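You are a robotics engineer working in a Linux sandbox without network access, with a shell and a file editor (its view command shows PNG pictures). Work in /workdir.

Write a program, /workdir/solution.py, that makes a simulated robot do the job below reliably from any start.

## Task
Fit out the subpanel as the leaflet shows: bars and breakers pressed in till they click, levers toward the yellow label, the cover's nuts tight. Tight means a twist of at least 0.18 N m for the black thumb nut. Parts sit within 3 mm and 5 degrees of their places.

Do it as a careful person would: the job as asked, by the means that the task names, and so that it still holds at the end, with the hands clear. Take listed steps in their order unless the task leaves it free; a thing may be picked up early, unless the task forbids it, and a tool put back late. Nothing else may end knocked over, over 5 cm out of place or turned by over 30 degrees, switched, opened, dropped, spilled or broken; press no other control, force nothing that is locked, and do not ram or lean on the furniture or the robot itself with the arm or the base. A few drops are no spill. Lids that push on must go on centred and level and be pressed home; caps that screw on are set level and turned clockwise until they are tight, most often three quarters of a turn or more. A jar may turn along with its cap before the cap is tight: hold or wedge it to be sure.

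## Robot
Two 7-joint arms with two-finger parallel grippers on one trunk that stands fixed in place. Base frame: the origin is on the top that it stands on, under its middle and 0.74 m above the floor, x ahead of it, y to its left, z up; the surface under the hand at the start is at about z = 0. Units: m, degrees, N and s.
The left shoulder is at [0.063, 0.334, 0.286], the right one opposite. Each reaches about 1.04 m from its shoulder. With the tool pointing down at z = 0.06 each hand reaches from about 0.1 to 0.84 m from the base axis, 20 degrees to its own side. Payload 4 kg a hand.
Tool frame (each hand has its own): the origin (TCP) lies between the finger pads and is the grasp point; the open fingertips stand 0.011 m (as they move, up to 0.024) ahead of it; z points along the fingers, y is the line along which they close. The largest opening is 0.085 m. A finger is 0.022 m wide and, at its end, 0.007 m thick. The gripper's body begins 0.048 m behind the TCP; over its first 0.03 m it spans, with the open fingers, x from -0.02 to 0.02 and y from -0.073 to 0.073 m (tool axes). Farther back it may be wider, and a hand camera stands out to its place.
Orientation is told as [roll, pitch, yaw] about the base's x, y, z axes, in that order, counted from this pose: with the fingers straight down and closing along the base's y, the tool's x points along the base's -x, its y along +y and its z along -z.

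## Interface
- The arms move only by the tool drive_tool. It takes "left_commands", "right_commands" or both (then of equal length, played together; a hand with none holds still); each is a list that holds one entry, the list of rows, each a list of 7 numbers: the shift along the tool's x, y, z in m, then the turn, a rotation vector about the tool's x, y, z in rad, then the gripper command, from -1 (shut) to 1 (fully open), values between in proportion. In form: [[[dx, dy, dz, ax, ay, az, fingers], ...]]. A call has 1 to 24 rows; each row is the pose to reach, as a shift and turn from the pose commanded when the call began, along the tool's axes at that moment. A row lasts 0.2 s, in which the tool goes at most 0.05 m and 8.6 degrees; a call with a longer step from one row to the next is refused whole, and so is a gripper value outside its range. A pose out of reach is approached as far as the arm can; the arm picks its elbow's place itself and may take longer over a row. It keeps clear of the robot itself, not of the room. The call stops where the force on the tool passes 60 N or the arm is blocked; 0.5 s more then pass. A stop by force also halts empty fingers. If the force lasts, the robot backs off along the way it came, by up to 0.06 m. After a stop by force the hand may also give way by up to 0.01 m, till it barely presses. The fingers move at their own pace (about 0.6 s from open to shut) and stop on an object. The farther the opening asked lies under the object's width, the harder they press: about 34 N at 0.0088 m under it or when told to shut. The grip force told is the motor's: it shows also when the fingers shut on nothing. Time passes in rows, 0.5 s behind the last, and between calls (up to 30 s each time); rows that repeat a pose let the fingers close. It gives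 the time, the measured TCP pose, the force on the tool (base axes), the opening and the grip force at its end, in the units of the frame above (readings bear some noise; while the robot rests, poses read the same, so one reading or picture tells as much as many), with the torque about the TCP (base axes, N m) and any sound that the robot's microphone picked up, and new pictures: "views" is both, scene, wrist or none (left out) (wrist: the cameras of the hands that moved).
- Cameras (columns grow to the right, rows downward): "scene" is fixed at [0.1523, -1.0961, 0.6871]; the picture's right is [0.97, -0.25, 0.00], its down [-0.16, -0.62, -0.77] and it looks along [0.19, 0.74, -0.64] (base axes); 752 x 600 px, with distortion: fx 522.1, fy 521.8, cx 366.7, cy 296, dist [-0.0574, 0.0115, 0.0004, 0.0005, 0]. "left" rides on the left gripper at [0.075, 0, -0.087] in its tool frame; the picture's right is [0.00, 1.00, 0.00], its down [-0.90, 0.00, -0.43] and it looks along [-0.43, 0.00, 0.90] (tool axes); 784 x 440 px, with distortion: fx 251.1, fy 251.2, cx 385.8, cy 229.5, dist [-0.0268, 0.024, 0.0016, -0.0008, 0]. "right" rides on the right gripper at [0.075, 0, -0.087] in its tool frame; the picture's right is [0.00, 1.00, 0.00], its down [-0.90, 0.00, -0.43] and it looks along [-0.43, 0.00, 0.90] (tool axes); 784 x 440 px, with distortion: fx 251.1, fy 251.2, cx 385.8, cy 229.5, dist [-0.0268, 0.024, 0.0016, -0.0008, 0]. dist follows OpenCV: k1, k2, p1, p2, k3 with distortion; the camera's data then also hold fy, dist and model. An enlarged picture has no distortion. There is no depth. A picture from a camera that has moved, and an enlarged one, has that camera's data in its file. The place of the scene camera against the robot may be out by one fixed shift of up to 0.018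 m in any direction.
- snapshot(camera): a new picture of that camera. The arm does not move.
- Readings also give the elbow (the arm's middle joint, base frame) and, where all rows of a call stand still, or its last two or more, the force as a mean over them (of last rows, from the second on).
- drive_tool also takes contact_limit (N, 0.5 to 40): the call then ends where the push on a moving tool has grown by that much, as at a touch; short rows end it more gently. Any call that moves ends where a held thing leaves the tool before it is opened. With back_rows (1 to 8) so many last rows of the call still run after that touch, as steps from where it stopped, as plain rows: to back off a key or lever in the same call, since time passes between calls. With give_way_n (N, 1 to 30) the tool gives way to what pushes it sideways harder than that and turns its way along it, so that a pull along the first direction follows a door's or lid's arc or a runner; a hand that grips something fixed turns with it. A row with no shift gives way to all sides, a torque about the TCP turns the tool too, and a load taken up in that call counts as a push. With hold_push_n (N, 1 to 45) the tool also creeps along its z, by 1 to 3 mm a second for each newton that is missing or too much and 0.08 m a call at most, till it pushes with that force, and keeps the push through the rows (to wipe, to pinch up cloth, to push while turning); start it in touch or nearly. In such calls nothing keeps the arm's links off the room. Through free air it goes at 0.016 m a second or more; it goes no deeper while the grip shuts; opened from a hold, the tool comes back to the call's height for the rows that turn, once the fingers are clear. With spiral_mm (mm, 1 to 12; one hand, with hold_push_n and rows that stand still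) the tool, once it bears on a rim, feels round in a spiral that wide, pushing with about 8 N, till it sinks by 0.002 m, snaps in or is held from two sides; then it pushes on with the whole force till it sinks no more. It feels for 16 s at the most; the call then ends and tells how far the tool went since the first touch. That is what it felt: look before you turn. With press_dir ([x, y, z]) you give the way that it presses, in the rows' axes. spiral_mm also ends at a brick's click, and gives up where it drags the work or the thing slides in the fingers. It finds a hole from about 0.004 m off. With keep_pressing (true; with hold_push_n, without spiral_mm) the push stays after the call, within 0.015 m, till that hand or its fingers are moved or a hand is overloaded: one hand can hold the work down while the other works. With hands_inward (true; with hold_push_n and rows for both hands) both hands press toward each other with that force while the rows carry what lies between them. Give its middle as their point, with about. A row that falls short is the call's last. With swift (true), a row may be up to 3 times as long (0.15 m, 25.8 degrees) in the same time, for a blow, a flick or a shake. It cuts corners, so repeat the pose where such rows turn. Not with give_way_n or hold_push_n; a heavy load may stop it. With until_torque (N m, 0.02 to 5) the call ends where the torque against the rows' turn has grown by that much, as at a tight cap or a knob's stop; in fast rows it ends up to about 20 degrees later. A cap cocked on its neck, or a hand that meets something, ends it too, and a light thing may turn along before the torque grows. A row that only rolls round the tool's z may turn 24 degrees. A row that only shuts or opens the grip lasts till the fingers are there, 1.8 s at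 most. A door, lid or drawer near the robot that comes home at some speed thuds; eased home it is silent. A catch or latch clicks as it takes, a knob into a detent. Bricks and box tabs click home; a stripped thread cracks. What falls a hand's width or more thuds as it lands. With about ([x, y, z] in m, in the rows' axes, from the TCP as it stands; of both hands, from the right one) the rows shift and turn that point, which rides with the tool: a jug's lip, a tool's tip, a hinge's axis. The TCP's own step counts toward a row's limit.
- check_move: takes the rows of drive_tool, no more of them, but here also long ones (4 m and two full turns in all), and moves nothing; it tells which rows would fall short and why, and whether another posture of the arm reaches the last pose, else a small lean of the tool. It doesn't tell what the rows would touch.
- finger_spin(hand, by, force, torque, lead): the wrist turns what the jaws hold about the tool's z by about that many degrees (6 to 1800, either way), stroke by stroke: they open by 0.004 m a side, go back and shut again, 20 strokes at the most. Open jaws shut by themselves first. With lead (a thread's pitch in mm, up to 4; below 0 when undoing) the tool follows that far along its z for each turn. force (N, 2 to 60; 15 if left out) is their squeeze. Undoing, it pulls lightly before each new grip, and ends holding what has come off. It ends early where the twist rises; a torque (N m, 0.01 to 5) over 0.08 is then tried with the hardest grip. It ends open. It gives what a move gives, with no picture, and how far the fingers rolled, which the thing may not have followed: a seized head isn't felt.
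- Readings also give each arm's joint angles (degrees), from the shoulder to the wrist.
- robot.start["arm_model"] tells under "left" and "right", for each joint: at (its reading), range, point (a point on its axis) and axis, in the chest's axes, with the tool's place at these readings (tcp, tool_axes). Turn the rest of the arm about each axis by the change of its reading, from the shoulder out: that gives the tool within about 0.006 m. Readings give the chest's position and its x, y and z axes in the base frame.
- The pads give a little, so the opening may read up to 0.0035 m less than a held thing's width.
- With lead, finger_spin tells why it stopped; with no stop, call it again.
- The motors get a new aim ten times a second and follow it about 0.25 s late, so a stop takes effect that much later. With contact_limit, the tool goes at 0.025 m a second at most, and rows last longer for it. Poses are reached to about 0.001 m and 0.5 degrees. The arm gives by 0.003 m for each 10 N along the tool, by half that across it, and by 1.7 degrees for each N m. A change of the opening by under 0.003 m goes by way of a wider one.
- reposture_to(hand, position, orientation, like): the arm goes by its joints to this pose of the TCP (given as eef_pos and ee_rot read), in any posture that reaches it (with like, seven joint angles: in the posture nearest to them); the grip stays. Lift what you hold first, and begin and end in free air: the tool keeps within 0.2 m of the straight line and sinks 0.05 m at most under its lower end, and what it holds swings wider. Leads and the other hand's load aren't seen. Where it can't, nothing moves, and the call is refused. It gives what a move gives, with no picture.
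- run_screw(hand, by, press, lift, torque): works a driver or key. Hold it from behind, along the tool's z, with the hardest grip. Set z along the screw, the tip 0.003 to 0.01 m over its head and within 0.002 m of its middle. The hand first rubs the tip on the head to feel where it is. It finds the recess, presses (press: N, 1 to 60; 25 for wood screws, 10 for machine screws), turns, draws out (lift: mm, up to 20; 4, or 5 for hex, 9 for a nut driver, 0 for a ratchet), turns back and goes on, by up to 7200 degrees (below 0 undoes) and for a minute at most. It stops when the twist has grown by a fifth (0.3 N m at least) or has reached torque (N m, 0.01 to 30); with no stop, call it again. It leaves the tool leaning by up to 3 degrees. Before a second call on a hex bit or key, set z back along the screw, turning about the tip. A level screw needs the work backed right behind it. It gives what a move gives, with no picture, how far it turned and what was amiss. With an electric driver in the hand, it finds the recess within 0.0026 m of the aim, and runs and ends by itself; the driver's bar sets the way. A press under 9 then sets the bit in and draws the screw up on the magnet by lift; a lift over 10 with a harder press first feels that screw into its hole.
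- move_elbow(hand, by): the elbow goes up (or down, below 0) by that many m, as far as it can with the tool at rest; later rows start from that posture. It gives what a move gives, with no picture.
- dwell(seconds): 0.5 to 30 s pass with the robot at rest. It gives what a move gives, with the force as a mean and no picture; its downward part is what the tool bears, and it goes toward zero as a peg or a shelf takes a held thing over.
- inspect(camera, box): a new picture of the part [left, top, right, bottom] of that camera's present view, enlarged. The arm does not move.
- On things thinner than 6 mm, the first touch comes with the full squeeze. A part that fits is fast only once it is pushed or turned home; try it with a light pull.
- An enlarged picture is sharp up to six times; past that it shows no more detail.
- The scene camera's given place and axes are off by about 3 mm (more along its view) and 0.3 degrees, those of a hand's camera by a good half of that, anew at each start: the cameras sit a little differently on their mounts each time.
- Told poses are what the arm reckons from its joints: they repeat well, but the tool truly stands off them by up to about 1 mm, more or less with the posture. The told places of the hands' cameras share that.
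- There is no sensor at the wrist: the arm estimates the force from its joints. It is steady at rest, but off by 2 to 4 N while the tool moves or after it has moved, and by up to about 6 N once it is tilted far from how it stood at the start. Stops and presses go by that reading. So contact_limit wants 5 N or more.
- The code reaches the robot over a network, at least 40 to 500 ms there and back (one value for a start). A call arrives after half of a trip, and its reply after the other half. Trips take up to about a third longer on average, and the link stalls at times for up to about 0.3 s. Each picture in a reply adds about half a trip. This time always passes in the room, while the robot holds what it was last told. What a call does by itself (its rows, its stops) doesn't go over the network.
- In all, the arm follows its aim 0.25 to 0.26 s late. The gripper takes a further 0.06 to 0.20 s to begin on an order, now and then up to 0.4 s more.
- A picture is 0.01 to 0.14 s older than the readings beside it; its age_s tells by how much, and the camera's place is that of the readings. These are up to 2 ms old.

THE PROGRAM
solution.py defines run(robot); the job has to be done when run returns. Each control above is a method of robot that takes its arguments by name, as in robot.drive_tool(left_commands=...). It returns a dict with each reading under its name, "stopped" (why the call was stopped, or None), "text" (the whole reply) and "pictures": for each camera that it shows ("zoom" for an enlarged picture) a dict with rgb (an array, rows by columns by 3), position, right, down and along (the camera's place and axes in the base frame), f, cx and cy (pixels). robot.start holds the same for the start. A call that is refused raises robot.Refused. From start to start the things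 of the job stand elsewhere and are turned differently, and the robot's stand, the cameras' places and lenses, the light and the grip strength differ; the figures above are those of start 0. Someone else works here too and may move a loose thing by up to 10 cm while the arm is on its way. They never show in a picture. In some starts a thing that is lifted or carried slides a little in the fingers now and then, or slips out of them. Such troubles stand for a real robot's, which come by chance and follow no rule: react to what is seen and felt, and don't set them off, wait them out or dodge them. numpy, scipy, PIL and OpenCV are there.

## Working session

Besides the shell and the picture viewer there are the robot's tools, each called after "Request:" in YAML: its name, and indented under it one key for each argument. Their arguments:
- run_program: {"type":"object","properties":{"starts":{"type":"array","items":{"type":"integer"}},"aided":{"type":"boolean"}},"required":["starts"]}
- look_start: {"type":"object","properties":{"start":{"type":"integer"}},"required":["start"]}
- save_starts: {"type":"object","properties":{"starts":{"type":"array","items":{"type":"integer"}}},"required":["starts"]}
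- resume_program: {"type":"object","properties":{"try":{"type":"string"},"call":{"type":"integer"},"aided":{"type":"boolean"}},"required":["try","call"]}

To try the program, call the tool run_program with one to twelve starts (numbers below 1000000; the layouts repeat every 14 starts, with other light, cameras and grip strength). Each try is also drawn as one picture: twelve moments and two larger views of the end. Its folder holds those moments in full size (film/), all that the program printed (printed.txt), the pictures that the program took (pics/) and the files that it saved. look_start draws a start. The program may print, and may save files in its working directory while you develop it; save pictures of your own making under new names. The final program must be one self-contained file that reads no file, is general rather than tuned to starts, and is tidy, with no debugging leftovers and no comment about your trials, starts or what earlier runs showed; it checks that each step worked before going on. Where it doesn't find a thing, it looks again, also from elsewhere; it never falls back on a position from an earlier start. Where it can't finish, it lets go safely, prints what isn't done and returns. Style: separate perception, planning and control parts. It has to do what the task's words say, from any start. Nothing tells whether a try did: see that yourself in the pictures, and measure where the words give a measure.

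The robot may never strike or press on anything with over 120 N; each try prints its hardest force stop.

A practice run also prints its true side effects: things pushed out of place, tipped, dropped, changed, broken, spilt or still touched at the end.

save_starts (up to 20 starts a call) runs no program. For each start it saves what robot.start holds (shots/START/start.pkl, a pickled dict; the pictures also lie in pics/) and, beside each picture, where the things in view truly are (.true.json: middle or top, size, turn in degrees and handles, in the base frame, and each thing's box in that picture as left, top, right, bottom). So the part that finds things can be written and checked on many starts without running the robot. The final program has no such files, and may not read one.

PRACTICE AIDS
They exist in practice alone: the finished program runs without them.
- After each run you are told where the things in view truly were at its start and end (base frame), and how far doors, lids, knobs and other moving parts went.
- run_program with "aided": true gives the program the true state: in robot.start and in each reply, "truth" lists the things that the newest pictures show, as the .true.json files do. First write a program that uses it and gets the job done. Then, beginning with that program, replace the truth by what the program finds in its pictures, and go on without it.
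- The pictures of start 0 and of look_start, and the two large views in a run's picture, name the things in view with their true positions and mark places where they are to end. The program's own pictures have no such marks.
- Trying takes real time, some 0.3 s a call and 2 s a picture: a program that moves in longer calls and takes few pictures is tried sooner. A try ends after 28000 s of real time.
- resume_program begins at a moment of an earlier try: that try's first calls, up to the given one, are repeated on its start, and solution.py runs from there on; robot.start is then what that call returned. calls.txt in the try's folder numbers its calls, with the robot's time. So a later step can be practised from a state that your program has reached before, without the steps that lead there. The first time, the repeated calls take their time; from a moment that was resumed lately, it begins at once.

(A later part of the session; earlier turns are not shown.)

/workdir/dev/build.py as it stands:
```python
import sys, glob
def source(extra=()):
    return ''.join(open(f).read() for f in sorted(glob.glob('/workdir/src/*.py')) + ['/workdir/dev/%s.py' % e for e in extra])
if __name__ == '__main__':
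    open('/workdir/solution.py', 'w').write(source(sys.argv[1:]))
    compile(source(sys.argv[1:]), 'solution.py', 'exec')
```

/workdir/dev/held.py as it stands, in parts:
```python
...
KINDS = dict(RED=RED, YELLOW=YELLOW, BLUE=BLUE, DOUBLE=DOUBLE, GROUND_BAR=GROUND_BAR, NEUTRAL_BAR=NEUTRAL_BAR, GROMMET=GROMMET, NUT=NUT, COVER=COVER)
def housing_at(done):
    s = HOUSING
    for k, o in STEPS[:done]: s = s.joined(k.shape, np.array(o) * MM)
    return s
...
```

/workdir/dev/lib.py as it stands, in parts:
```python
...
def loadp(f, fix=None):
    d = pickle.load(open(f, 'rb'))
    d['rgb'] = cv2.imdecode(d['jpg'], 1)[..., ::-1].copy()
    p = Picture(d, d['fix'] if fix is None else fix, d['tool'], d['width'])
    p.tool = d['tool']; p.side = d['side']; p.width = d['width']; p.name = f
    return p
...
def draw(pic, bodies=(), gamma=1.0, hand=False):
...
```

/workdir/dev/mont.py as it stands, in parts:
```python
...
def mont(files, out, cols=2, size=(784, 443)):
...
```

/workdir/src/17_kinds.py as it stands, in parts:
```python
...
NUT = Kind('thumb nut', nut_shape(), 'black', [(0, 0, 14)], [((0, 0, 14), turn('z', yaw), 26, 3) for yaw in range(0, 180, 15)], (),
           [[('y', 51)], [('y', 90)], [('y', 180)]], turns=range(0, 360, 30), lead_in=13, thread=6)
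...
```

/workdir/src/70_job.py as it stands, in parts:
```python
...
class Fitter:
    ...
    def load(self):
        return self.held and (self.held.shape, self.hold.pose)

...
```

```bash
cd /workdir; tail -60 runs/021_start4/printed.txt | cut -c1-220; cat dev/x8.py; ls runs/021_start4 | head -30; sed -n 1,5p runs/021_start4/calls.txt
```

```text
 260 c126 6 fwd [163.4 -313.2 111.1 | 180.0 15.2 -32.3] [ 73.  70. -18.  24.   6.  96. -48.] F[-0.4  2.2 -0.3] T[ 0.36 -0.42  0.06] w25.5 g20 el [ 0.18 -0.05  0.43]
 267 c128 7 fwd [163.1 -313.0 110.9 | 180.0 14.9 -31.9] [ 72.  70. -19.  25.   6.  96. -49.] F[ 1.6  1.5 -1.5] T[ 0.31  0.03 -0.1 ] w26.7 g27 el [ 0.18 -0.04  0.43]
 274 c130 8 fwd [163.0 -313.0 110.2 | -179.9 15.1 -31.9] [ 72.  70. -19.  25.   7.  96. -49.] F[-0.2  2.8 -0.6] T[ 0.36 -0.02  0.1 ] w25.5 g20 el [ 0.18 -0.05  0.43]
 281 c132 9 fwd [163.3 -313.1 110.3 | 180.0 14.9 -31.9] [ 72.  70. -20.  26.   7.  96. -49.] F[ 1.1  1.2 -0.8] T[ 0.11 -0.11 -0.07] w26.7 g26 el [ 0.19 -0.05  0.43]
 288 c134 10 fwd [162.7 -312.7 109.3 | -179.9 14.9 -32.0] [ 72.  70. -22.  26.   9.  96. -49.] F[-2.3  3.8 -1.3] T[ 0.   -0.38 -0.28] w25.5 g20 el [ 0.19 -0.04  0.43]
 296 c136 11 fwd [162.4 -312.2 109.9 | 180.0 14.9 -32.0] [ 72.  70. -21.  26.   9.  96. -49.] F[ 0.4  5.9 -0.2] T[-0.09  0.06 -0.18] w26.7 g26 el [ 0.19 -0.04  0.43]
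 302 c138 12 fwd [162.4 -312.4 109.0 | 179.9 14.8 -32.1] [ 72.  70. -23.  26.  10.  95. -50.] F[ 0.3  2.9 -0.4] T[ 0.13  0.   -0.13] w25.5 g20 el [ 0.19 -0.04  0.43]
 310 c140 13 fwd [162.6 -312.8 109.3 | -179.8 15.2 -31.9] [ 72.  71. -23.  25.  10.  96. -49.] F[-1.   4.4 -0.7] T[ 0.11 -0.1  -0.27] w26.7 g26 el [ 0.19 -0.04  0.43]
 317 c142 14 fwd [162.4 -312.4 108.6 | -179.9 15.2 -32.0] [ 72.  71. -22.  25.  10.  96. -49.] F[ 0.4  1.3 -0.6] T[ 0.59 -0.39 -0.07] w25.5 g20 el [ 0.19 -0.05  0.43]
 324 c144 15 fwd [162.5 -312.6 109.4 | -179.9 15.1 -31.8] [ 72.  71. -22.  25.  10.  96. -50.] F[1.8 3.1 2. ] T[ 0.22  0.27 -0.02] w26.7 g26 el [ 0.19 -0.05  0.43]
 331 c146 16 fwd [162.6 -312.8 107.9 | -179.9 15.2 -32.1] [ 72.  71. -22.  25.   9.  96. -49.] F[ 0.4  5.8 -0.9] T[ 0.1  -0.24 -0.14] w25.5 g20 el [ 0.19 -0.04  0.43]
 338 c148 17 fwd [162.7 -312.8 108.1 | -179.9 15.2 -32.0] [ 72.  71. -21.  25.   9.  96. -49.] F[ 0.9  4.4 -0.2] T[-0.04 -0.08 -0.14] w26.7 g26 el [ 0.19 -0.05  0.43]
 346 c150 18 fwd [162.2 -312.5 107.7 | 180.0 15.0 -32.0] [ 72.  70. -21.  26.   8.  95. -49.] F[ 0.8  5.4 -1.5] T[ 0.2  -0.02 -0.03] w25.5 g20 el [ 0.19 -0.04  0.43]
 354 c152 19 fwd [161.4 -311.8 107.7 | -179.8 15.4 -32.0] [ 72.  71. -21.  25.   8.  96. -49.] F[ 0.5  5.7 -1.2] T[ 0.08  0.18 -0.14] w26.7 g27 el [ 0.19 -0.05  0.43]
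 361 c154 20 fwd [161.6 -311.9 107.5 | -179.9 15.3 -32.0] [ 72.  71. -20.  25.   8.  96. -49.] F[-0.7  5.9  0.4] T[ 0.23 -0.08 -0.24] w25.5 g20 el [ 0.19 -0.04  0.43]
 368 c156 21 fwd [161.7 -311.9 107.2 | -179.8 15.1 -32.2] [ 72.  70. -20.  26.   8.  96. -49.] F[ 2.5  3.5 -1. ] T[ 0.51  0.13 -0.08] w26.7 g26 el [ 0.19 -0.05  0.43]
 376 c158 22 fwd [161.6 -311.9 106.7 | 180.0 15.1 -32.1] [ 72.  70. -20.  26.   8.  95. -49.] F[ 0.9  7.  -0.6] T[0.09 0.09 0.01] w25.5 g20 el [ 0.19 -0.04  0.43]
 384 c160 23 fwd [161.3 -311.9 107.0 | 180.0 15.3 -31.9] [ 72.  70. -20.  26.   8.  95. -49.] F[-0.9  6.1  3. ] T[ 0.09 -0.24 -0.19] w26.7 g27 el [ 0.19 -0.04  0.43]
 392 c162 24 fwd [161.8 -311.9 106.4 | -179.6 15.0 -31.7] [ 72.  70. -20.  26.   8.  95. -49.] F[ 0.2  4.5 -0.4] T[ 0.54 -0.13  0.19] w26.7 g22 el [ 0.19 -0.05  0.43]
 399 c164      drive_tool  stopped: stopped in row 9 (left hand): the torque grew by the amount asked; the | heard: None | F [-1.5, -1.5, 0.4] z 106.0 w 26.1 
 399 c164 25 fwd [159.9 -310.2 106.0 | 179.9 15.2 8.8] [ 68.  59. -17.  51.  -1.  72. -85.] F[-1.5 -1.5  0.4] T[ 0.22 -0.08 -0.13] w26.1 g20 el [ 0.2 -0.   0.5]
time_s: 399.0
left_eef_pos: [0.1599, -0.3102, 0.106]
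left_ee_rot: [0.1, -15.2, -171.2]
left_force: [-1.5, -1.5, 0.4]
left_ft_torque: [0.22, -0.08, -0.13]
left_gripper_width: 0.0261
left_finger_force: 19.9
left_joint angles: [67.6, 59.1, -16.9, 51.3, -0.7, 71.8, -85.2]
left_elbow: [0.2019, -0.0009, 0
 400 c165 held [159.9 -310.3 106.0 | 180.0 15.2 9.0] [ 68.  59. -17.  51.  -1.  72. -85.] F[-3.8 -1.2  1.6] T[ 0.3  -0.2  -0.07] w26.1 g19 el [ 0.2 -0.   0.5]
 401 c166 open [161.3 -310.1 106.0 | 179.9 15.3 9.0] [ 68.  59. -17.  51.  -1.  72. -85.] F[-0.6  0.2 -1.4] T[ 0.15  0.13 -0.13] w34.5 g0 el [ 0.2 -0.   0.5] dT [ 0.15 -0.33  0.06]
 405 c168      drive_tool  stopped: stopped in row 5 (left hand): the torque grew by the amount asked; the | heard: None | F [-1.3, 0.7, -1.6] z 106.4 w 26.1 
 405 c168 26 fwd [163.9 -305.8 106.4 | -179.6 15.4 45.0] [  70.   51.   -8.   68.   -9.   55. -115.] F[-1.3  0.7 -1.6] T[-0.09 -0.12  0.12] w26.1 g22 el [0.18 0.02 0.55]
time_s: 405.4
left_eef_pos: [0.1639, -0.3058, 0.1064]
left_ee_rot: [-0.4, -15.4, -135.0]
left_force: [-1.3, 0.7, -1.6]
left_ft_torque: [-0.09, -0.12, 0.12]
left_gripper_width: 0.0261
left_finger_force: 21.7
left_joint angles: [70.2, 51.0, -8.2, 67.5, -8.7, 54.7, -115.4]
left_elbow: [0.176, 0.0248, 0
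 406 c169 held [163.9 -305.8 106.4 | -179.6 15.4 45.1] [  70.   51.   -8.   67.   -9.   55. -115.] F[-1.   0.2 -0.6] T[-0.17 -0.03  0.18] w26.1 g22 el [0.18 0.02 0.55]
 408 c170 open [164.6 -305.4 106.5 | -179.5 15.3 45.2] [  70.   51.   -8.   67.   -9.   55. -115.] F[-1.3  0.1  0.8] T[ 0.24 -0.19  0.05] w34.5 g0 el [0.18 0.02 0.55] dT [-0.41  0.16  0.13]
 408 c171 MARK
 410 c172 shut [162.7 -305.1 106.6 | 179.9 14.9 58.2] [  74.   48.   -3.   72.  -11.   50. -128.] F[ 0.   0.2 -1.2] T[ 0.06 -0.01 -0.19] w26.7 g26 el [0.15 0.03 0.56]
 411 c173 4 [162.8 -305.6 106.6 | 179.8 14.9 54.3] [  73.   49.   -5.   71.  -10.   51. -124.] F[ 0.6  0.5 -0.8] T[ 0.12  0.38 -0.13] w26.4 g20 el [0.16 0.03 0.56]
 412 c174 8 [163.2 -305.4 106.8 | 179.9 14.7 50.4] [  72.   50.   -6.   70.   -9.   52. -121.] F[-0.3  3.8 -1.2] T[0.11 0.01 0.1 ] w25.5 g19 el [0.16 0.03 0.56]
 413 c175 12 [163.1 -306.2 106.5 | 180.0 14.9 46.7] [  71.   50.   -7.   68.   -9.   54. -117.] F[ 0.6  0.9 -1.3] T[0.12 0.14 0.18] w26.1 g19 el [0.17 0.02 0.55]
 415 c176 16 [163.1 -307.0 106.5 | -179.9 14.9 42.4] [  70.   51.   -8.   66.   -8.   56. -113.] F[-1.5 -0.4 -1.4] T[0.21 0.05 0.11] w26.4 g20 el [0.18 0.02 0.55]
 416 c177 20 [163.7 -306.7 106.8 | -179.9 15.0 38.8] [  70.   52.   -9.   65.   -8.   58. -110.] F[-0.9  0.9 -1.2] T[-0.1   0.08  0.26] w26.7 g21 el [0.18 0.02 0.55]
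 417 c178 24 [164.1 -307.0 106.8 | -179.9 15.0 34.3] [  69.   53.  -10.   63.   -7.   60. -106.] F[-1.  -0.8 -0.4] T[ 0.09 -0.13  0.26] w26.7 g22 el [0.18 0.02 0.54]
 418 c179 28 [164.6 -307.4 106.7 | -179.9 15.0 30.5] [  69.   54.  -11.   61.   -6.   61. -103.] F[-1.4 -2.1 -1.6] T[ 0.26 -0.08  0.29] w26.7 g21 el [0.19 0.02 0.54]
 419 c180 32 [164.8 -307.7 106.7 | -179.9 15.0 26.5] [ 68.  55. -12.  60.  -5.  63. -99.] F[-0.4  1.6  1.5] T[-0.09 -0.18  0.17] w26.7 g22 el [0.19 0.01 0.53]
 420 c181 36 [165.1 -308.0 106.6 | 180.0 14.8 22.4] [ 68.  56. -13.  58.  -4.  65. -96.] F[0.5 0.7 0.8] T[ 0.05 -0.21  0.  ] w26.7 g22 el [0.19 0.01 0.52]
 421 c182 40 [164.8 -308.6 107.0 | -179.9 15.0 18.5] [ 68.  57. -14.  56.  -4.  68. -92.] F[-1.8 -1.  -2. ] T[ 0.11 -0.22  0.09] w26.4 g20 el [0.2  0.01 0.52]
 422 c183 open [164.3 -308.4 106.6 | -179.9 15.0 18.4] [ 68.  57. -14.  56.  -4.  67. -92.] F[-0.9  0.7 -2.9] T[ 0.12  0.06 -0.01] w33.6 g0 el [0.2  0.01 0.52]
 424 c185    housing p23 [0.2 -0.3 -0.0 | -0.0 0.0 -0.2] 0.55 
 424 c185    in seat p23 [0.0 -0.0 0.3 | 0.0 -0.0 0.0] 

def probe(arm, *targets, n=8):
    poses=[]; a=arm.aim
    for t in targets:
        poses+=[blend(a,t,(i+1)/n) for i in range(n)]; a=t
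    r=arm.link.robot.check_move(**arm.rows(poses))
    print('probe', arm.side, [fmt(t) for t in targets], '\n   ', r['text'][:700].replace('\n',' ; '))
def jl(arm): return '%s %s F%s T%s w%.1f g%.0f el %s' % (fmt(arm.pose), np.degrees(arm.joints).round(), arm.reading('force'), arm.reading('ft_torque'), arm.width/MM, arm.reading('finger_force'), arm.reading('elbow'))
def run(robot):
    f=Fitter(robot); L,R=f.arms
    f.steps=[(NUT,(*STUDS[0],74))]
    f.survey()
    f.take_over(R)
    for yaw in (90,-90):
        f.go(R,R.chain.solve(pointing_down(0.25,0.15,0.2,yaw)))
        probe(R,pointing_down(0.17,0.15,0.08,yaw),pointing_down(0.01,0.15,0.08,yaw))
        probe(R,pointing_down(0.17,0.0,0.08,yaw),pointing_down(0.01,0.0,0.08,yaw))
        probe(R,pointing_down(0.24,0.33,0.08,yaw),pointing_down(0.08,0.33,0.08,yaw))
        probe(R,pointing_down(0.36,-0.33,0.08,yaw),pointing_down(0.2,-0.33,0.08,yaw))
    def tighten(self, seat):
        arm, housing = self.arm, self.table.housing
        grip = NUT.grips[0]
        over_nut, height = grip.centre[2] - grip.bite + fingertip(grip.width), NUT.thread
        log(jl(arm))
        def roll(deg, **o):
            n=math.ceil(abs(deg)/23.5); arm.follow([arm.aim@turn('z',deg*(i+1)/n) for i in range(n)],**o)
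        sgn=np.sign(arm.chain.forward(arm.joints)[2][6] @ arm.pose[:3, 2]); print('sign',sgn)
        arm.set_fingers(0.036)
        yaw = yaw_of(arm.pose @ frame(axes=TOOL_DOWN))
        arm.settle(pointing_down(*carry(housing.pose @ seat, (0, 0, height + over_nut)), yaw))
        roll(-120-sgn*math.degrees(arm.joints[6])); log('back',jl(arm))
        for k in range(16):
            arm.set_fingers(0.021); log('shut',jl(arm))
            a=arm.aim
            roll(240,until_torque=0.1); log('fwd ',jl(arm))
            if arm.stopped: break
            arm.set_fingers(0.035)
            roll(-240); log('back',jl(arm))
            arm.aim=a; arm.follow([shift(z=-0.67*MM)@a])
        arm.set_fingers(0.036)
        arm.spin(360,0.3); log(jl(arm))
        self.seen_in_seat(NUT,seat)
    Fitter.tighten=tighten
    f.do_step()
calls.txt
film
film.png
p001.pkl
p002.pkl
p003.pkl
p004.pkl
p005.pkl
p006.pkl
p007.pkl
p008.pkl
p009.pkl
p010.pkl
p011.pkl
p012.pkl
p013.pkl
p014.pkl
p015.pkl
p016.pkl
p017.pkl
p018.pkl
p019.pkl
p020.pkl
p021.pkl
p022.pkl
p023.pkl
pics
printed.txt
solution.py
state0023.pkl
1 5.5 s reposture_to
2 11.0 s reposture_to
3 16.5 s reposture_to
4 17.2 s reposture_to
5 18.0 s drive_tool
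```

```bash
cd /workdir; for d in runs/024_start58 runs/024_start60 runs/024_start62 runs/024_start63 runs/024_start68; do echo "### $d"; awk '/== cover/{f=1} f{print} /has not stayed/{exit}' $d/printed.txt | grep -vE "drive_tool|stroke (True|False)" | cut -c1-150 | head -48; done
```

```text
### runs/024_start58
 736 c386 == cover ('right', '[385.6 -261.2 3.3 | -0.0 -0.0 5.7]', 'seat', 'hold 0 cost 10') 
 741 c389    resting p74 [387.1 -261.6 2.3 | -0.1 -0.0 5.5] d [1.4 -0.5 -1.0 | -0.0 0.0 -0.2] 0.67 
 748 c392    resting p75 [387.2 -261.5 2.4 | -0.2 0.1 5.5] d [0.2 0.1 0.0 | -0.1 0.1 0.0] 0.81 
 759 c398    picked w 11.9 (11.0) off [0.3 0.0 -0.4 | 0.0 0.0 0.0] 
 764 c401    held p76 [-0.2 0.1 -0.2 | -0.2 -0.1 -0.0] 0.73 
 764 c401    housing p76 [0.1 0.3 -0.2 | -0.0 -0.0 -0.1] 0.78 
 770 c406    held p77 [-1.7 0.2 1.3 | -0.3 1.2 -0.4] 0.78 
 770 c406    housing p77 [-0.0 0.1 0.1 | 0.0 -0.0 -0.0] 0.60 
 782 c411    press True at [0.3 0.5 -2.0 | -0.2 -0.5 0.3] 
 785 c414    housing p78 [-0.1 -0.2 0.3 | -0.0 -0.0 -0.0] 0.72 
 785 c414    in seat p78 [1.0 0.7 -1.4 | 0.3 -0.2 -0.1] 
 785 c414 == thumb nut ('left', '[391.1 410.6 2.0 | -0.0 -0.0 -5.4]', 'seat', 'hold 0 cost 18') 
 799 c419    resting p79 [389.8 413.8 2.7 | -0.0 -0.0 -10.8] d [-1.6 3.0 0.7 | -0.0 -0.0 -5.4] 0.93 
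 806 c422    resting p80 [389.7 413.7 1.9 | -0.0 -0.0 -11.2] d [-0.1 -0.1 -0.7 | -0.0 -0.0 -5.4] 0.90 
 814 c426    picked w 26.2 (26.0) off [-0.2 0.0 0.3 | 0.0 0.0 0.0] 
 817 c429    held p81 [0.3 -0.6 0.0 | 0.1 0.1 0.0] 0.86 
 817 c429    housing p81 [-0.1 0.2 -0.2 | -0.0 -0.0 0.4] 0.65 
 824 c434    held p82 [0.2 -0.5 -0.0 | 0.1 0.0 0.0] 0.86 
 824 c434    housing p82 [0.0 0.0 0.2 | 0.0 -0.0 -0.1] 0.61 
 832 c439    press True at [0.1 0.3 3.6 | 0.6 -0.1 0.2] 
 834 c440 strokes ('left', 0, -345, 180, 52) 
 836 c442    housing p83 [0.2 -1.0 -0.0 | 0.0 -0.0 -0.0] 0.56 
 836 c442    in seat p83 [0.0 0.0 4.2 | -0.0 -0.0 0.0] 
thumb nut: it does not tighten on its stud
 963 c475 strokes ('left', 0, -315, 180, 56) 
 972 c478    housing p84 [-0.3 0.1 -0.2 | 0.0 -0.0 0.2] 0.63 
 972 c478    in seat p84 [0.0 -0.0 -1.5 | 0.0 0.0 -0.0] 
thumb nut: it does not tighten on its stud
1027 c493 strokes ('left', 0, -285, 180, 56) 
1035 c496    housing p85 [-1.0 0.7 -0.0 | 0.0 0.0 0.0] 0.61 
thumb nut: it has not stayed in its seat
### runs/024_start60
 787 c413 == cover ('right', '[296.4 -592.4 0.0 | -0.0 -0.0 9.0]', 'seat', 'hold 0 cost 27') 
 803 c419    resting p77 [294.6 -594.0 3.1 | 0.0 -0.0 9.0] d [-2.1 -1.3 3.1 | 0.1 -0.0 -0.0] 0.82 
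 810 c422    resting p78 [294.6 -594.1 3.1 | 0.1 -0.1 9.0] d [0.0 -0.0 -0.0 | 0.1 -0.0 0.0] 0.81 
 821 c428    picked w 12.0 (11.0) off [-0.1 0.0 -0.0 | 0.0 0.0 0.0] (1.3s)
 827 c432    held p79 [0.8 -0.1 1.3 | -0.0 0.1 -0.1] 0.88 
 827 c432    housing p79 [-0.0 -0.4 -0.0 | -0.0 -0.0 -0.3] 0.76 
 834 c437    held p80 [0.6 0.0 1.3 | 0.1 -0.0 -0.0] 0.81 
 834 c437    housing p80 [0.2 0.3 -0.1 | 0.0 -0.0 0.0] 0.65 
 844 c442    press True at [-0.7 -0.7 -1.0 | 0.1 0.0 0.1] 
 847 c445    housing p81 [0.0 -0.3 0.2 | -0.0 -0.0 -0.0] 0.79 
 847 c445    in seat p81 [-1.0 -0.7 -1.1 | -0.1 0.1 -0.1] 
 847 c445 == thumb nut ('right', '[487.1 -20.9 1.6 | 0.0 -0.0 14.6]', 'seat', 'hold 0 cost 5') (1.1s)
 853 c448    resting p82 [488.5 -19.5 1.5 | -0.0 -0.0 9.2] d [1.6 1.0 -0.1 | -0.0 -0.0 -5.4] 0.87 
 860 c451    resting p83 [488.1 -19.8 0.2 | -0.0 -0.0 8.8] d [-0.5 -0.2 -1.3 | -0.0 -0.0 -5.4] 0.92 
 871 c457    picked w 26.5 (26.0) off [0.1 0.0 0.6 | 0.0 0.0 0.0] 
 873 c460    held p84 [0.3 0.1 0.2 | -0.0 0.2 0.0] 0.83 
 873 c460    housing p84 [0.3 -0.3 -0.0 | -0.0 -0.0 0.1] 0.45 
thumb nut: the housing is not where it was
 876 c463    held p85 [0.0 0.3 0.2 | -0.1 0.1 0.0] 0.87 
 890 c469 == thumb nut ('right', '[455.0 -76.5 0.0 | 0.0 0.0 0.0]', 'seat', 'hold 0 cost 18') (2.0s)
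 907 c478 calib p88 [297.7 -242.6 -0.5 | -0.0 0.0 178.2] 0.83 fix [-0.2 -0.6 -3.5] [-0.03  0.28  0.15] (1.7s)
 907 c478 == thumb nut ('right', '[455.0 -76.5 0.0 | 0.0 0.0 0.0]', 'seat', 'hold 0 cost 5') (2.0s)
 914 c481    resting p89 [454.9 -77.6 0.3 | 0.0 0.0 -5.4] d [-0.1 -1.1 0.3 | 0.0 0.0 -5.4] 0.92 
 921 c484    resting p90 [454.8 -77.5 -0.3 | 0.0 0.0 -5.8] d [-0.1 0.1 -0.6 | 0.0 0.0 -5.4] 0.94 
 930 c488    picked w 26.9 (26.0) off [0.1 0.0 -0.0 | 0.0 0.0 0.0] 
 932 c491    held p91 [-0.0 -0.4 0.2 | 0.1 0.1 -0.0] 0.88 
 932 c491    housing p91 [0.3 0.3 0.9 | 0.0 -0.0 0.1] 0.76 
 938 c496    held p92 [0.1 -0.3 0.3 | 0.1 0.2 0.0] 0.86 
 938 c496    housing p92 [-0.7 0.7 -0.1 | -0.0 -0.0 0.4] 0.68 
 946 c501    press True at [0.6 -0.3 5.6 | 0.1 0.0 -0.1] 
 947 c502 strokes ('right', 0, -315, 180, 55) 
 952 c504    housing p93 [0.2 -1.2 -0.5 | 0.0 0.0 -0.4] 0.78 
 952 c504    in seat p93 [0.0 -0.0 5.2 | 0.0 0.0 0.0] 
thumb nut: it does not tighten on its stud
1086 c541 strokes ('right', 0, -285, 180, 55) 
1094 c544    housing p94 [-1.0 -0.2 -0.1 | 0.0 -0.0 0.1] 0.72 
thumb nut: it has not stayed in its seat
### runs/024_start62
 744 c357 == cover ('left', '[337.1 -269.4 0.9 | -0.0 -0.1 11.4]', 'seat', 'hold 0 cost 9') 
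 749 c360    resting p68 [339.5 -271.0 2.6 | -0.1 -0.1 11.3] d [2.0 -2.1 1.7 | -0.1 -0.0 -0.1] 0.61 
 757 c363    resting p69 [339.3 -271.0 2.4 | -0.2 -0.1 11.3] d [-0.1 0.1 -0.1 | -0.1 -0.0 0.0] 0.77 
 769 c369    picked w 12.0 (11.0) off [0.3 0.0 -0.9 | 0.0 0.0 0.0] 
 773 c372    held p70 [-0.4 0.2 0.0 | -0.1 -0.4 -0.2] 0.67 
 773 c372    housing p70 [-0.5 0.0 0.2 | 0.0 0.0 -0.0] 0.76 
 781 c377    held p71 [-0.2 0.1 0.1 | 0.1 -0.3 -0.1] 0.65 
 781 c377    housing p71 [-0.1 -0.4 0.2 | 0.0 -0.0 -0.0] 0.63 
 793 c382    press True at [-0.0 -0.1 -1.3 | -0.1 -0.0 -0.1] 
 796 c385    housing p72 [0.0 0.1 0.2 | -0.0 -0.0 0.0] 0.86 
 796 c385    in seat p72 [0.2 -0.5 -1.3 | -0.2 -0.3 0.0] 
 796 c385 == thumb nut ('right', '[232.0 338.2 1.4 | -0.0 0.0 -5.4]', 'seat', 'hold 0 cost 36') (1.5s)
 826 c397 calib p75 [430.3 174.0 -0.5 | -0.0 0.0 -84.6] 0.79 fix [-1.1  1.3 -2.4] [ 0.36 -0.16 -0.28] (1.6s)
 826 c397 == thumb nut ('right', '[232.0 338.2 1.4 | -0.0 0.0 -5.4]', 'seat', 'hold 0 cost 4') (1.2s)
 832 c400    resting p76 [229.6 333.4 1.0 | -0.0 0.0 -10.8] d [-1.9 -4.9 -0.5 | -0.0 -0.0 -5.4] 0.89 
 840 c403    resting p77 [230.0 333.2 -0.1 | -0.0 -0.0 -11.2] d [0.4 -0.2 -1.1 | -0.0 -0.0 -5.4] 0.92 
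 850 c407    picked w 26.9 (26.0) off [0.1 0.0 -0.3 | 0.0 0.0 0.0] 
 854 c410    held p78 [0.1 0.3 0.2 | -0.1 0.1 0.0] 0.87 
 854 c410    housing p78 [-0.3 -3.3 0.1 | -0.0 -0.0 0.0] 0.56 
 861 c415    held p79 [0.0 0.6 0.2 | -0.1 0.1 0.0] 0.87 
 861 c415    housing p79 [-0.0 0.1 0.0 | 0.0 0.0 0.0] 0.57 
 871 c420    press False at [-0.4 1.0 10.9 | 0.0 0.1 -0.0] 
 872 c422    held p80 [-0.9 0.7 -0.2 | -0.1 -0.5 0.0] 0.88 
 872 c422    housing p80 [0.2 -0.3 0.0 | 0.0 0.0 0.0] 0.56 
 882 c427    press True at [3.6 2.5 5.3 | 0.5 -0.3 -0.1] 
 884 c428 strokes ('right', 0, -315, 180, 51) 
 886 c430    housing p81 [0.0 0.2 -0.0 | -0.0 -0.0 -0.0] 0.58 
thumb nut: it has not stayed in its seat
### runs/024_start63
 689 c381 == cover ('left', '[324.1 -268.1 3.7 | 0.0 -0.0 173.3]', 'seat', 'hold 0 cost 10') 
 696 c384    resting p71 [322.8 -266.3 2.6 | 0.0 -0.0 173.2] d [1.6 -1.6 -1.1 | 0.0 0.0 -0.1] 0.75 
 703 c387    resting p72 [322.9 -266.3 2.9 | 0.1 -0.0 173.2] d [-0.1 0.0 0.3 | 0.1 -0.0 0.0] 0.78 
 713 c393    picked w 12.0 (11.0) off [0.3 0.0 -0.9 | 0.0 0.0 0.0] 
 717 c396    held p73 [0.0 0.1 0.2 | 0.1 -0.3 -0.1] 0.78 
 717 c396    housing p73 [-0.4 -0.1 -0.2 | -0.0 -0.0 -0.0] 0.76 
 723 c401    held p74 [-0.1 -0.1 0.2 | 0.1 -0.3 -0.1] 0.69 
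 723 c401    housing p74 [0.2 0.0 -0.0 | 0.0 -0.0 0.0] 0.62 
 731 c404    press True at [0.4 0.5 -0.4 | 0.1 -0.2 -0.0] 
 734 c407    housing p75 [-0.2 -0.2 0.4 | -0.0 -0.0 -0.1] 0.81 
 734 c407    in seat p75 [-0.1 0.5 -1.3 | -0.1 0.3 0.1] 
 734 c407 == thumb nut ('left', '[238.8 450.7 2.0 | 0.0 0.0 -5.4]', 'relay [338.0 301.5 0.0 | 0.0 0.0 0.0]', 'hold 2 cost 20') (9.1s)
 748 c410    resting p76 [231.3 445.0 7.5 | -0.0 51.0 18.0] d [-6.9 -6.4 5.5 | -0.0 51.0 23.4] 0.94 
thumb nut: it lies otherwise than it seemed
 748 c410 == thumb nut ('left', '[133.5 442.9 1.3 | -0.0 0.0 -5.4]', 'relay [338.0 301.5 0.0 | 0.0 0.0 0.0]', 'hold 4 cost 29') (8.4s)
 759 c413    resting p77 [137.0 441.2 0.7 | -0.0 0.0 -10.8] d [3.6 -1.4 -0.6 | -0.0 0.0 -5.4] 0.88 
 766 c416    resting p78 [136.2 440.5 -1.1 | 0.0 0.0 -11.2] d [-0.8 -0.7 -1.8 | 0.0 -0.0 -5.4] 0.90 
 774 c420    picked w 26.3 (26.0) off [0.7 -0.0 -0.2 | 0.0 0.0 0.0] 
 778 c423    held p79 [-0.7 -0.3 -0.1 | 0.1 -0.1 -0.0] 0.84 
 791 c429 == thumb nut ('left', '[338.0 301.5 0.0 | 0.0 0.0 0.0]', 'seat', 'hold 0 cost 6') (1.7s)
 796 c432    resting p80 [338.9 301.4 0.3 | -0.0 0.0 -5.4] d [0.9 -0.1 0.3 | -0.0 0.0 -5.4] 0.94 
 802 c435    resting p81 [338.6 301.3 -0.7 | -0.0 0.0 -5.8] d [-0.3 -0.0 -1.0 | -0.0 -0.0 -5.4] 0.92 
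 812 c441    picked w 25.5 (26.0) off [0.2 0.0 -0.1 | 0.0 0.0 0.0] 
 815 c444    held p82 [0.1 -0.1 0.1 | 0.0 0.1 -0.0] 0.85 
 815 c444    housing p82 [0.6 0.2 -0.8 | -0.0 -0.0 -0.3] 0.71 
 820 c449    held p83 [0.2 0.3 0.2 | -0.1 0.2 0.0] 0.85 
 820 c449    housing p83 [0.3 0.5 -0.3 | -0.0 0.0 -0.1] 0.71 
 828 c454    press True at [0.3 0.7 5.5 | 0.3 -0.0 -0.2] 
 829 c455 strokes ('left', 0, 0, 180, 51) 
 831 c457    housing p84 [0.1 0.2 -0.1 | 0.0 0.0 -0.0] 0.60 
thumb nut: it has not stayed in its seat
### runs/024_start68
 743 c396 == cover ('right', '[355.9 -253.9 2.4 | -0.1 -0.0 2.6]', 'seat', 'hold 0 cost 8') 
 748 c399    resting p74 [355.6 -254.0 2.8 | -0.1 0.0 2.6] d [-0.3 -0.1 0.4 | -0.0 0.0 -0.1] 0.71 
 755 c402    resting p75 [355.7 -254.0 2.8 | -0.2 0.0 2.6] d [0.1 0.1 0.0 | -0.1 0.0 0.0] 0.79 
 765 c408    picked w 12.0 (11.0) off [0.9 0.0 0.4 | 0.0 0.0 0.0] (1.0s)
 769 c411    held p76 [-0.2 0.2 0.0 | 0.1 0.2 -0.0] 0.76 
 769 c411    housing p76 [-0.5 -0.1 0.0 | -0.0 0.0 -0.0] 0.76 
 775 c416    held p77 [-0.1 -0.0 0.1 | 0.1 0.2 0.0] 0.74 
 775 c416    housing p77 [-0.1 0.1 0.3 | -0.0 -0.0 -0.1] 0.61 
 786 c421    press True at [0.7 -0.0 -1.2 | -0.1 -0.4 0.0] 
 789 c424    housing p78 [0.4 -0.1 0.2 | -0.0 -0.0 0.0] 0.85 
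 789 c424    in seat p78 [0.6 -0.1 -1.3 | -0.2 -0.1 -0.1] 
 789 c424 == thumb nut ('left', '[305.3 542.3 2.2 | 0.0 0.0 -5.4]', 'seat', 'hold 0 cost 22') 
 801 c429    resting p79 [305.5 542.3 2.8 | 0.0 0.0 -10.8] d [0.2 0.0 0.7 | 0.0 0.0 -5.4] 0.68 
 808 c432    resting p80 [305.3 542.2 2.6 | 0.0 0.0 -11.2] d [-0.2 -0.1 -0.2 | 0.0 0.0 -5.4] 0.63 
 817 c436    picked w 26.4 (26.0) off [-0.1 0.0 -0.0 | 0.0 0.0 0.0] 
 820 c439    held p81 [0.0 -0.3 -0.0 | 0.1 0.0 0.0] 0.86 
 820 c439    housing p81 [-0.0 0.8 -0.9 | -0.0 -0.0 0.3] 0.78 
 826 c444    held p82 [-0.1 -0.3 -0.1 | 0.1 -0.1 0.0] 0.86 
 826 c444    housing p82 [0.3 0.0 -0.2 | -0.0 -0.0 0.0] 0.67 
 834 c449    press True at [-0.6 0.3 6.0 | -0.1 0.0 0.4] 
 835 c450 strokes ('left', 0, 0, 180, 60) 
 837 c452    housing p83 [-0.2 0.0 0.3 | 0.0 0.0 0.0] 0.72 
 837 c452    in seat p83 [0.0 -0.0 5.2 | 0.0 0.0 0.0] 
 946 c486    housing p84 [-0.0 0.0 0.1 | 0.0 0.0 -0.0] 0.69 
 946 c486    in seat p84 [-0.0 -0.0 -0.9 | 0.0 0.0 0.0] 
 946 c486 == thumb nut ('left', '[40.8 453.9 1.8 | -0.0 0.0 -5.4]', 'relay [347.0 -67.5 0.0 | 0.0 0.0 -60.0]', 'hold 4 cost 39') (12.2s)
 969 c490    resting p85 [39.0 456.0 0.8 | -0.0 -0.0 -10.8] d [-2.0 1.9 -1.0 | -0.0 -0.0 -5.4] 0.86 
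 975 c493    resting p86 [39.0 454.5 -1.7 | 0.0 -0.0 -11.2] d [0.1 -1.5 -2.6 | 0.0 -0.0 -5.4] 0.95 
 986 c499    picked w 26.0 (26.0) off [0.3 0.0 -0.8 | 0.0 0.0 0.0] 
 994 c503    held p87 [0.1 -0.3 -0.2 | 0.1 -0.5 -0.0] 0.86 
1007 c509 == thumb nut ('left', '[347.0 -67.5 0.0 | 0.0 0.0 -60.0]', 'seat', 'hold 0 cost 5') (1.4s)
1012 c512    resting p88 [348.0 -67.9 0.2 | -0.0 0.0 -65.4] d [0.8 0.6 0.2 | -0.0 0.0 -5.4] 0.93 
1018 c515    resting p89 [347.6 -67.6 -1.1 | -0.0 0.0 -65.8] d [-0.4 -0.2 -1.3 | 0.0 0.0 -5.4] 0.85 
1027 c519    picked w 26.4 (26.0) off [0.2 0.0 0.1 | 0.0 0.0 0.0] 
1029 c522    held p90 [0.2 -0.0 0.1 | 0.0 0.1 -0.0] 0.86 
1029 c522    housing p90 [-0.4 -1.7 0.0 | -0.0 0.0 -0.0] 0.79 
1035 c527    held p91 [0.1 -0.2 0.1 | 0.1 0.1 -0.0] 0.86 
1035 c527    housing p91 [-0.1 -0.3 -0.2 | 0.0 0.0 0.1] 0.79 
1043 c532    press True at [0.4 -0.1 5.2 | 0.1 -0.2 0.2] 
1044 c533 strokes ('left', 0, -75, 180, 51) 
1046 c535    housing p92 [0.5 -0.2 -0.0 | 0.0 -0.0 0.0] 0.87 
1046 c535    in seat p92 [0.0 0.0 4.0 | -0.0 0.0 -0.0] 
thumb nut: it does not tighten on its stud
1177 c568 strokes ('left', 0, -45, 180, 56) 
1185 c571    housing p93 [0.2 -0.1 0.0 | 0.0 0.0 0.1] 0.78 
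1185 c571    in seat p93 [-0.0 0.0 -1.4 | -0.0 0.0 -0.0] 
1206 c581    housing p94 [0.2 0.0 -0.1 | 0.0 0.0 -0.1] 0.74 
1206 c581    in seat p94 [-0.0 0.0 -1.5 | -0.0 0.0 -0.0] 
```

```bash
cd /workdir; cat dev/lib.py dev/crops.py dev/mont.py
```

```text
import sys, pickle, glob, json, time
sys.path.insert(0, '/workdir/dev')
from build import source
from mont import mont
exec(compile(source(), 'solution', 'exec'))
def loadp(f, fix=None):
    d = pickle.load(open(f, 'rb'))
    d['rgb'] = cv2.imdecode(d['jpg'], 1)[..., ::-1].copy()
    p = Picture(d, d['fix'] if fix is None else fix, d['tool'], d['width'])
    p.tool = d['tool']; p.side = d['side']; p.width = d['width']; p.name = f
    return p
def rundir(key): return sorted(glob.glob('/workdir/runs/*%s' % key))[-1] if not key[0].isdigit() else sorted(glob.glob('/workdir/runs/%s*' % key))[-1]
def P(key, n, fix=None): return loadp('%s/p%03d.pkl' % (rundir(key), n), fix)
def draw(pic, bodies=(), gamma=1.0, hand=False):
    im = (255 * (pic.rgb[..., ::-1] / 255.) ** gamma).astype(np.uint8).copy()
    for i, (shape, pose) in enumerate(bodies):
        o = Outline(pic, shape, pose, [b for j, b in enumerate(bodies) if j != i])
        for p in o.pixels: cv2.circle(im, tuple(np.round(p * 8).astype(int)), 8, (0, 255, 0), -1, cv2.LINE_AA, 3)
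    if hand:
        u, v = np.meshgrid(np.arange(0, 784, 2), np.arange(0, im.shape[0], 2))
        m = np.isfinite(cast(pic.hand, pic.eye, pic.rays(np.stack([u, v], -1).reshape(-1, 2)))[0]).reshape(u.shape).astype(np.uint8)
        for c in cv2.findContours(m, cv2.RETR_LIST, cv2.CHAIN_APPROX_NONE)[0]: cv2.polylines(im, [c * 2], True, (255, 0, 255))
    cv2.putText(im, pic.name.split('/')[-1][:-4], (3, 14), 0, 0.5, (255, 0, 255), 1)
    return im
def fmt(P):
    return '[%.1f %.1f %.1f | %s]' % (*(P[:3, 3] * 1000), ' '.join('%.2f' % v for v in Rotation.from_matrix(P[:3, :3]).as_euler('xyz', degrees=True)))
def truth(i):
    seen = {}
    for c in ['scene', 'left', 'right']:
        for t in json.load(open(f'/workdir/shots/{i % 14}/pics/000_{c}.true.json'))['things']:
            if 'size' in t: seen[(t['name'], tuple(t['centre']))] = t
    return list(seen.values())
def start(i): return pickle.load(open(f'/workdir/shots/{i % 14}/start.pkl', 'rb'))
def down(x, y, z, yaw): return standing(x, y, z, yaw) @ frame(axes=TOOL_DOWN)
def survey_pics(i, n=6): return [P(('014' if i < 7 else '015') + '_start%d' % (28 + i), k) for k in range(1, n + 1)]
NAMES = {'green double breaker': DOUBLE, 'red breaker': RED, 'yellow breaker': YELLOW, 'blue breaker': BLUE, 'white neutral bar': NEUTRAL_BAR,
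         'green ground bar': GROUND_BAR, 'cable grommet': GROMMET, 'black thumb nut': NUT, 'subpanel cover': COVER}
EXTRA = {10: [('black thumb nut', (0.155, 0.088, 0.011), 174)]}
def true_things(i):
    parts, housing = [], None
    for t in truth(i):
        x, y, z = t['centre']
        if t['name'] == 'subpanel housing': housing = Thing(HOUSING, standing(x, y, 0, t['yaw']))
        if t['name'] in NAMES:
            k = NAMES[t['name']]
            pose = standing(x, y, 0.004 if z - t['size'][2] / 2 > 0.0025 else 0, t['yaw'])
            if t.get('tilt', 0) > 30: pose = standing(x, y, 0.004 if t['tilt'] < 60 else 0, t['yaw'] - 90 if t['tilt'] > 60 else 19) @ k.rests[1 if t['tilt'] < 60 else 2]
            th = Thing(k.shape, pose, k); th.tilt = t.get('tilt', 0)
            if not any(distance(th.pose, o.pose) < 0.002 and o.kind is k for o in parts): parts.append(th)
    return housing, parts
from lib import *
def crop(p, point, bodies=(), half=70, scale=3):
    c = p.project(point); x0, y0 = int(c[0] - half), int(c[1] - half * 0.7)
    M = np.array([[scale, 0, -x0 * scale + (scale - 1) / 2], [0, scale, -y0 * scale + (scale - 1) / 2]], float)
    im = cv2.warpAffine(p.rgb[..., ::-1], M, (int(2 * half * scale), int(1.4 * half * scale)), flags=cv2.INTER_CUBIC)
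    for shape, pose in bodies:
        for q in Outline(p, shape, pose).pixels: cv2.circle(im, tuple(np.round(M @ [*q, 1]).astype(int)), 1, (255, 0, 255), -1)
    return im
def sheet(ims, cols):
    while len(ims) % cols: ims.append(0 * ims[0])
    cv2.imwrite('/tmp/a.png', np.vstack([np.hstack(ims[i:i + cols]) for i in range(0, len(ims), cols)]))
import sys, cv2, numpy as np
def mont(files, out, cols=2, size=(784, 443)):
    ims = []
    for f in files:
        im = cv2.imread(f) if isinstance(f, str) else f
        s = min(size[0] / im.shape[1], size[1] / im.shape[0])
        im = cv2.resize(im, None, fx=s, fy=s, interpolation=cv2.INTER_AREA) if abs(s - 1) > 0.01 else im[:size[1], :size[0]]
        c = np.zeros((size[1], size[0], 3), np.uint8); c[:im.shape[0], :im.shape[1]] = im[:size[1], :size[0]]
        if isinstance(f, str): cv2.putText(c, f.split('/')[-1][:-4], (3, 14), 0, 0.5, (255, 0, 255), 1)
        ims.append(c)
    while len(ims) % cols: ims.append(np.zeros_like(ims[0]))
    cv2.imwrite(out, np.vstack([np.hstack(ims[i:i + cols]) for i in range(0, len(ims), cols)]))
if __name__ == '__main__':
    cols = int(sys.argv[2]); w = 1568 // cols
    mont(sys.argv[3:], sys.argv[1], cols, (min(w, 784), min(w, 784) * 443 // 784))
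```

```bash
cd /workdir/dev; cat > v1.py <<'E'
from held import *
def Q(s, n):
    f = '/workdir/runs/024_start%d/p%03d.pkl' % (s, n); p = loadp(f); p.state = pickle.load(open(f, 'rb'))['state']; return p
if __name__ == '__main__':
  ims = []
  for a in sys.argv[1:]:
    s, n = map(int, a.split(':')); p = Q(s, n); st = p.state
    b = [(housing_at(st['done']), st['housing'])]
    if st['held']: b.append((KINDS[st['held'][0]].shape, p.tool @ st['hold'][0]))
    elif st['placed'] is not None: b.append((NUT.shape, st['housing'] @ st['placed']))
    ims.append(draw(p, b))
  mont(ims, '/tmp/a.png', 2)
E
python3 -W ignore v1.py 58:83 58:85 60:94 62:81 63:84 59:82
```

```text
(no output)
```

View /tmp/a.png

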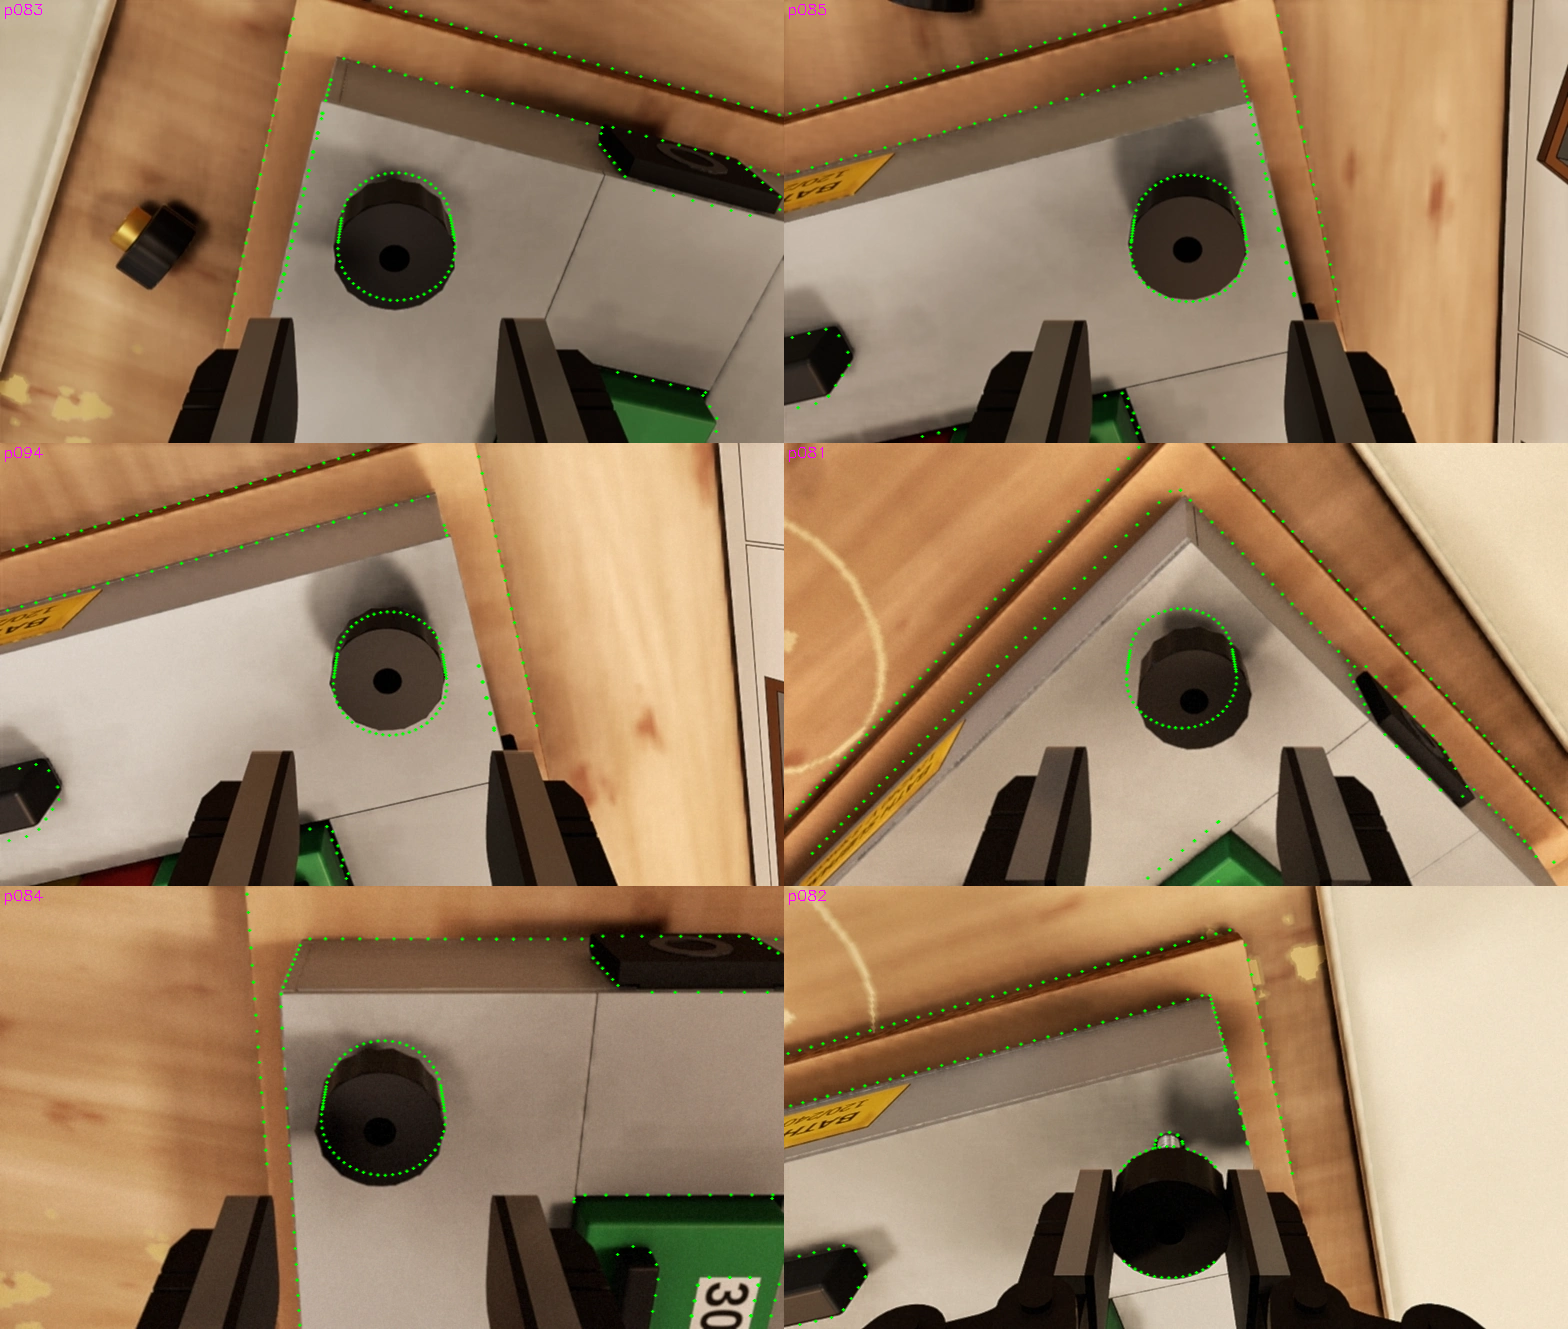

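```bash
cd /workdir/dev; python3 -W ignore v1.py 62:73 62:75 62:78 60:84 59:81 59:89; awk '/green breaker/{c++} c>0 && c<4' ../runs/024_start56/printed.txt | head -20 | cut -c1-170
```

```text
        green breaker [241.1 274.4 0.5 | 0.0 0.0 -37.0] 0.89
        blue breaker [485.3 182.3 2.0 | 0.0 0.0 92.6] 0.92
        blue breaker [457.4 35.3 1.6 | 0.0 -0.0 32.0] 0.88
        red breaker [148.6 -14.7 1.9 | -0.0 -0.0 67.1] 0.87
        red breaker [406.7 273.0 1.4 | 0.0 -0.0 -39.3] 0.87
        yellow breaker [382.1 124.4 2.2 | 0.0 -0.0 25.1] 0.92
        yellow breaker [436.8 -54.5 0.6 | -0.0 -0.0 -94.4] 0.90
        grommet [240.3 186.3 1.4 | 0.0 -0.0 120.4] 0.95
        thumb nut [317.5 61.6 1.5 | -0.0 0.0 -5.4] 0.94
        thumb nut [160.1 130.5 1.3 | -0.0 0.0 -5.4] 0.92
        grommet [181.0 53.7 1.5 | -0.0 -0.0 138.4] 0.87
        white bar [372.7 -671.1 7.7 | -0.0 -0.0 3.6] 0.96 (13.7s)
  44 c23 == green bar ('right', '[322.3 15.8 2.3 | 0.0 -0.0 0.2]', 'seat', 'hold 0 cost 36') 
  89 c35 calib p9 [358.0 -305.6 -0.5 | -0.0 -0.0 107.6] 0.89 fix [ 0.3 -1.   6.3] [-0.3   0.21  0.07] (1.2s)
  89 c35 label -1.00 
  89 c35 == green bar ('right', '[322.3 15.8 2.3 | 0.0 -0.0 0.2]', 'seat', 'hold 0 cost 17') 
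  97 c38    resting p10 [323.8 14.9 3.5 | 0.0 0.0 0.3] d [1.5 -0.9 1.1 | 0.0 0.0 0.1] 0.94 
 104 c41    resting p11 [323.9 15.1 3.6 | 0.0 0.0 0.2] d [0.1 0.2 0.1 | 0.0 0.0 -0.2] 0.90 
 114 c47    picked w 8.7 (8.4) off [-0.0 0.0 0.3 | 0.0 0.0 0.0] 
 118 c50    held p12 [-1.2 -0.9 2.9 | 0.2 1.0 0.2] 0.84 
```

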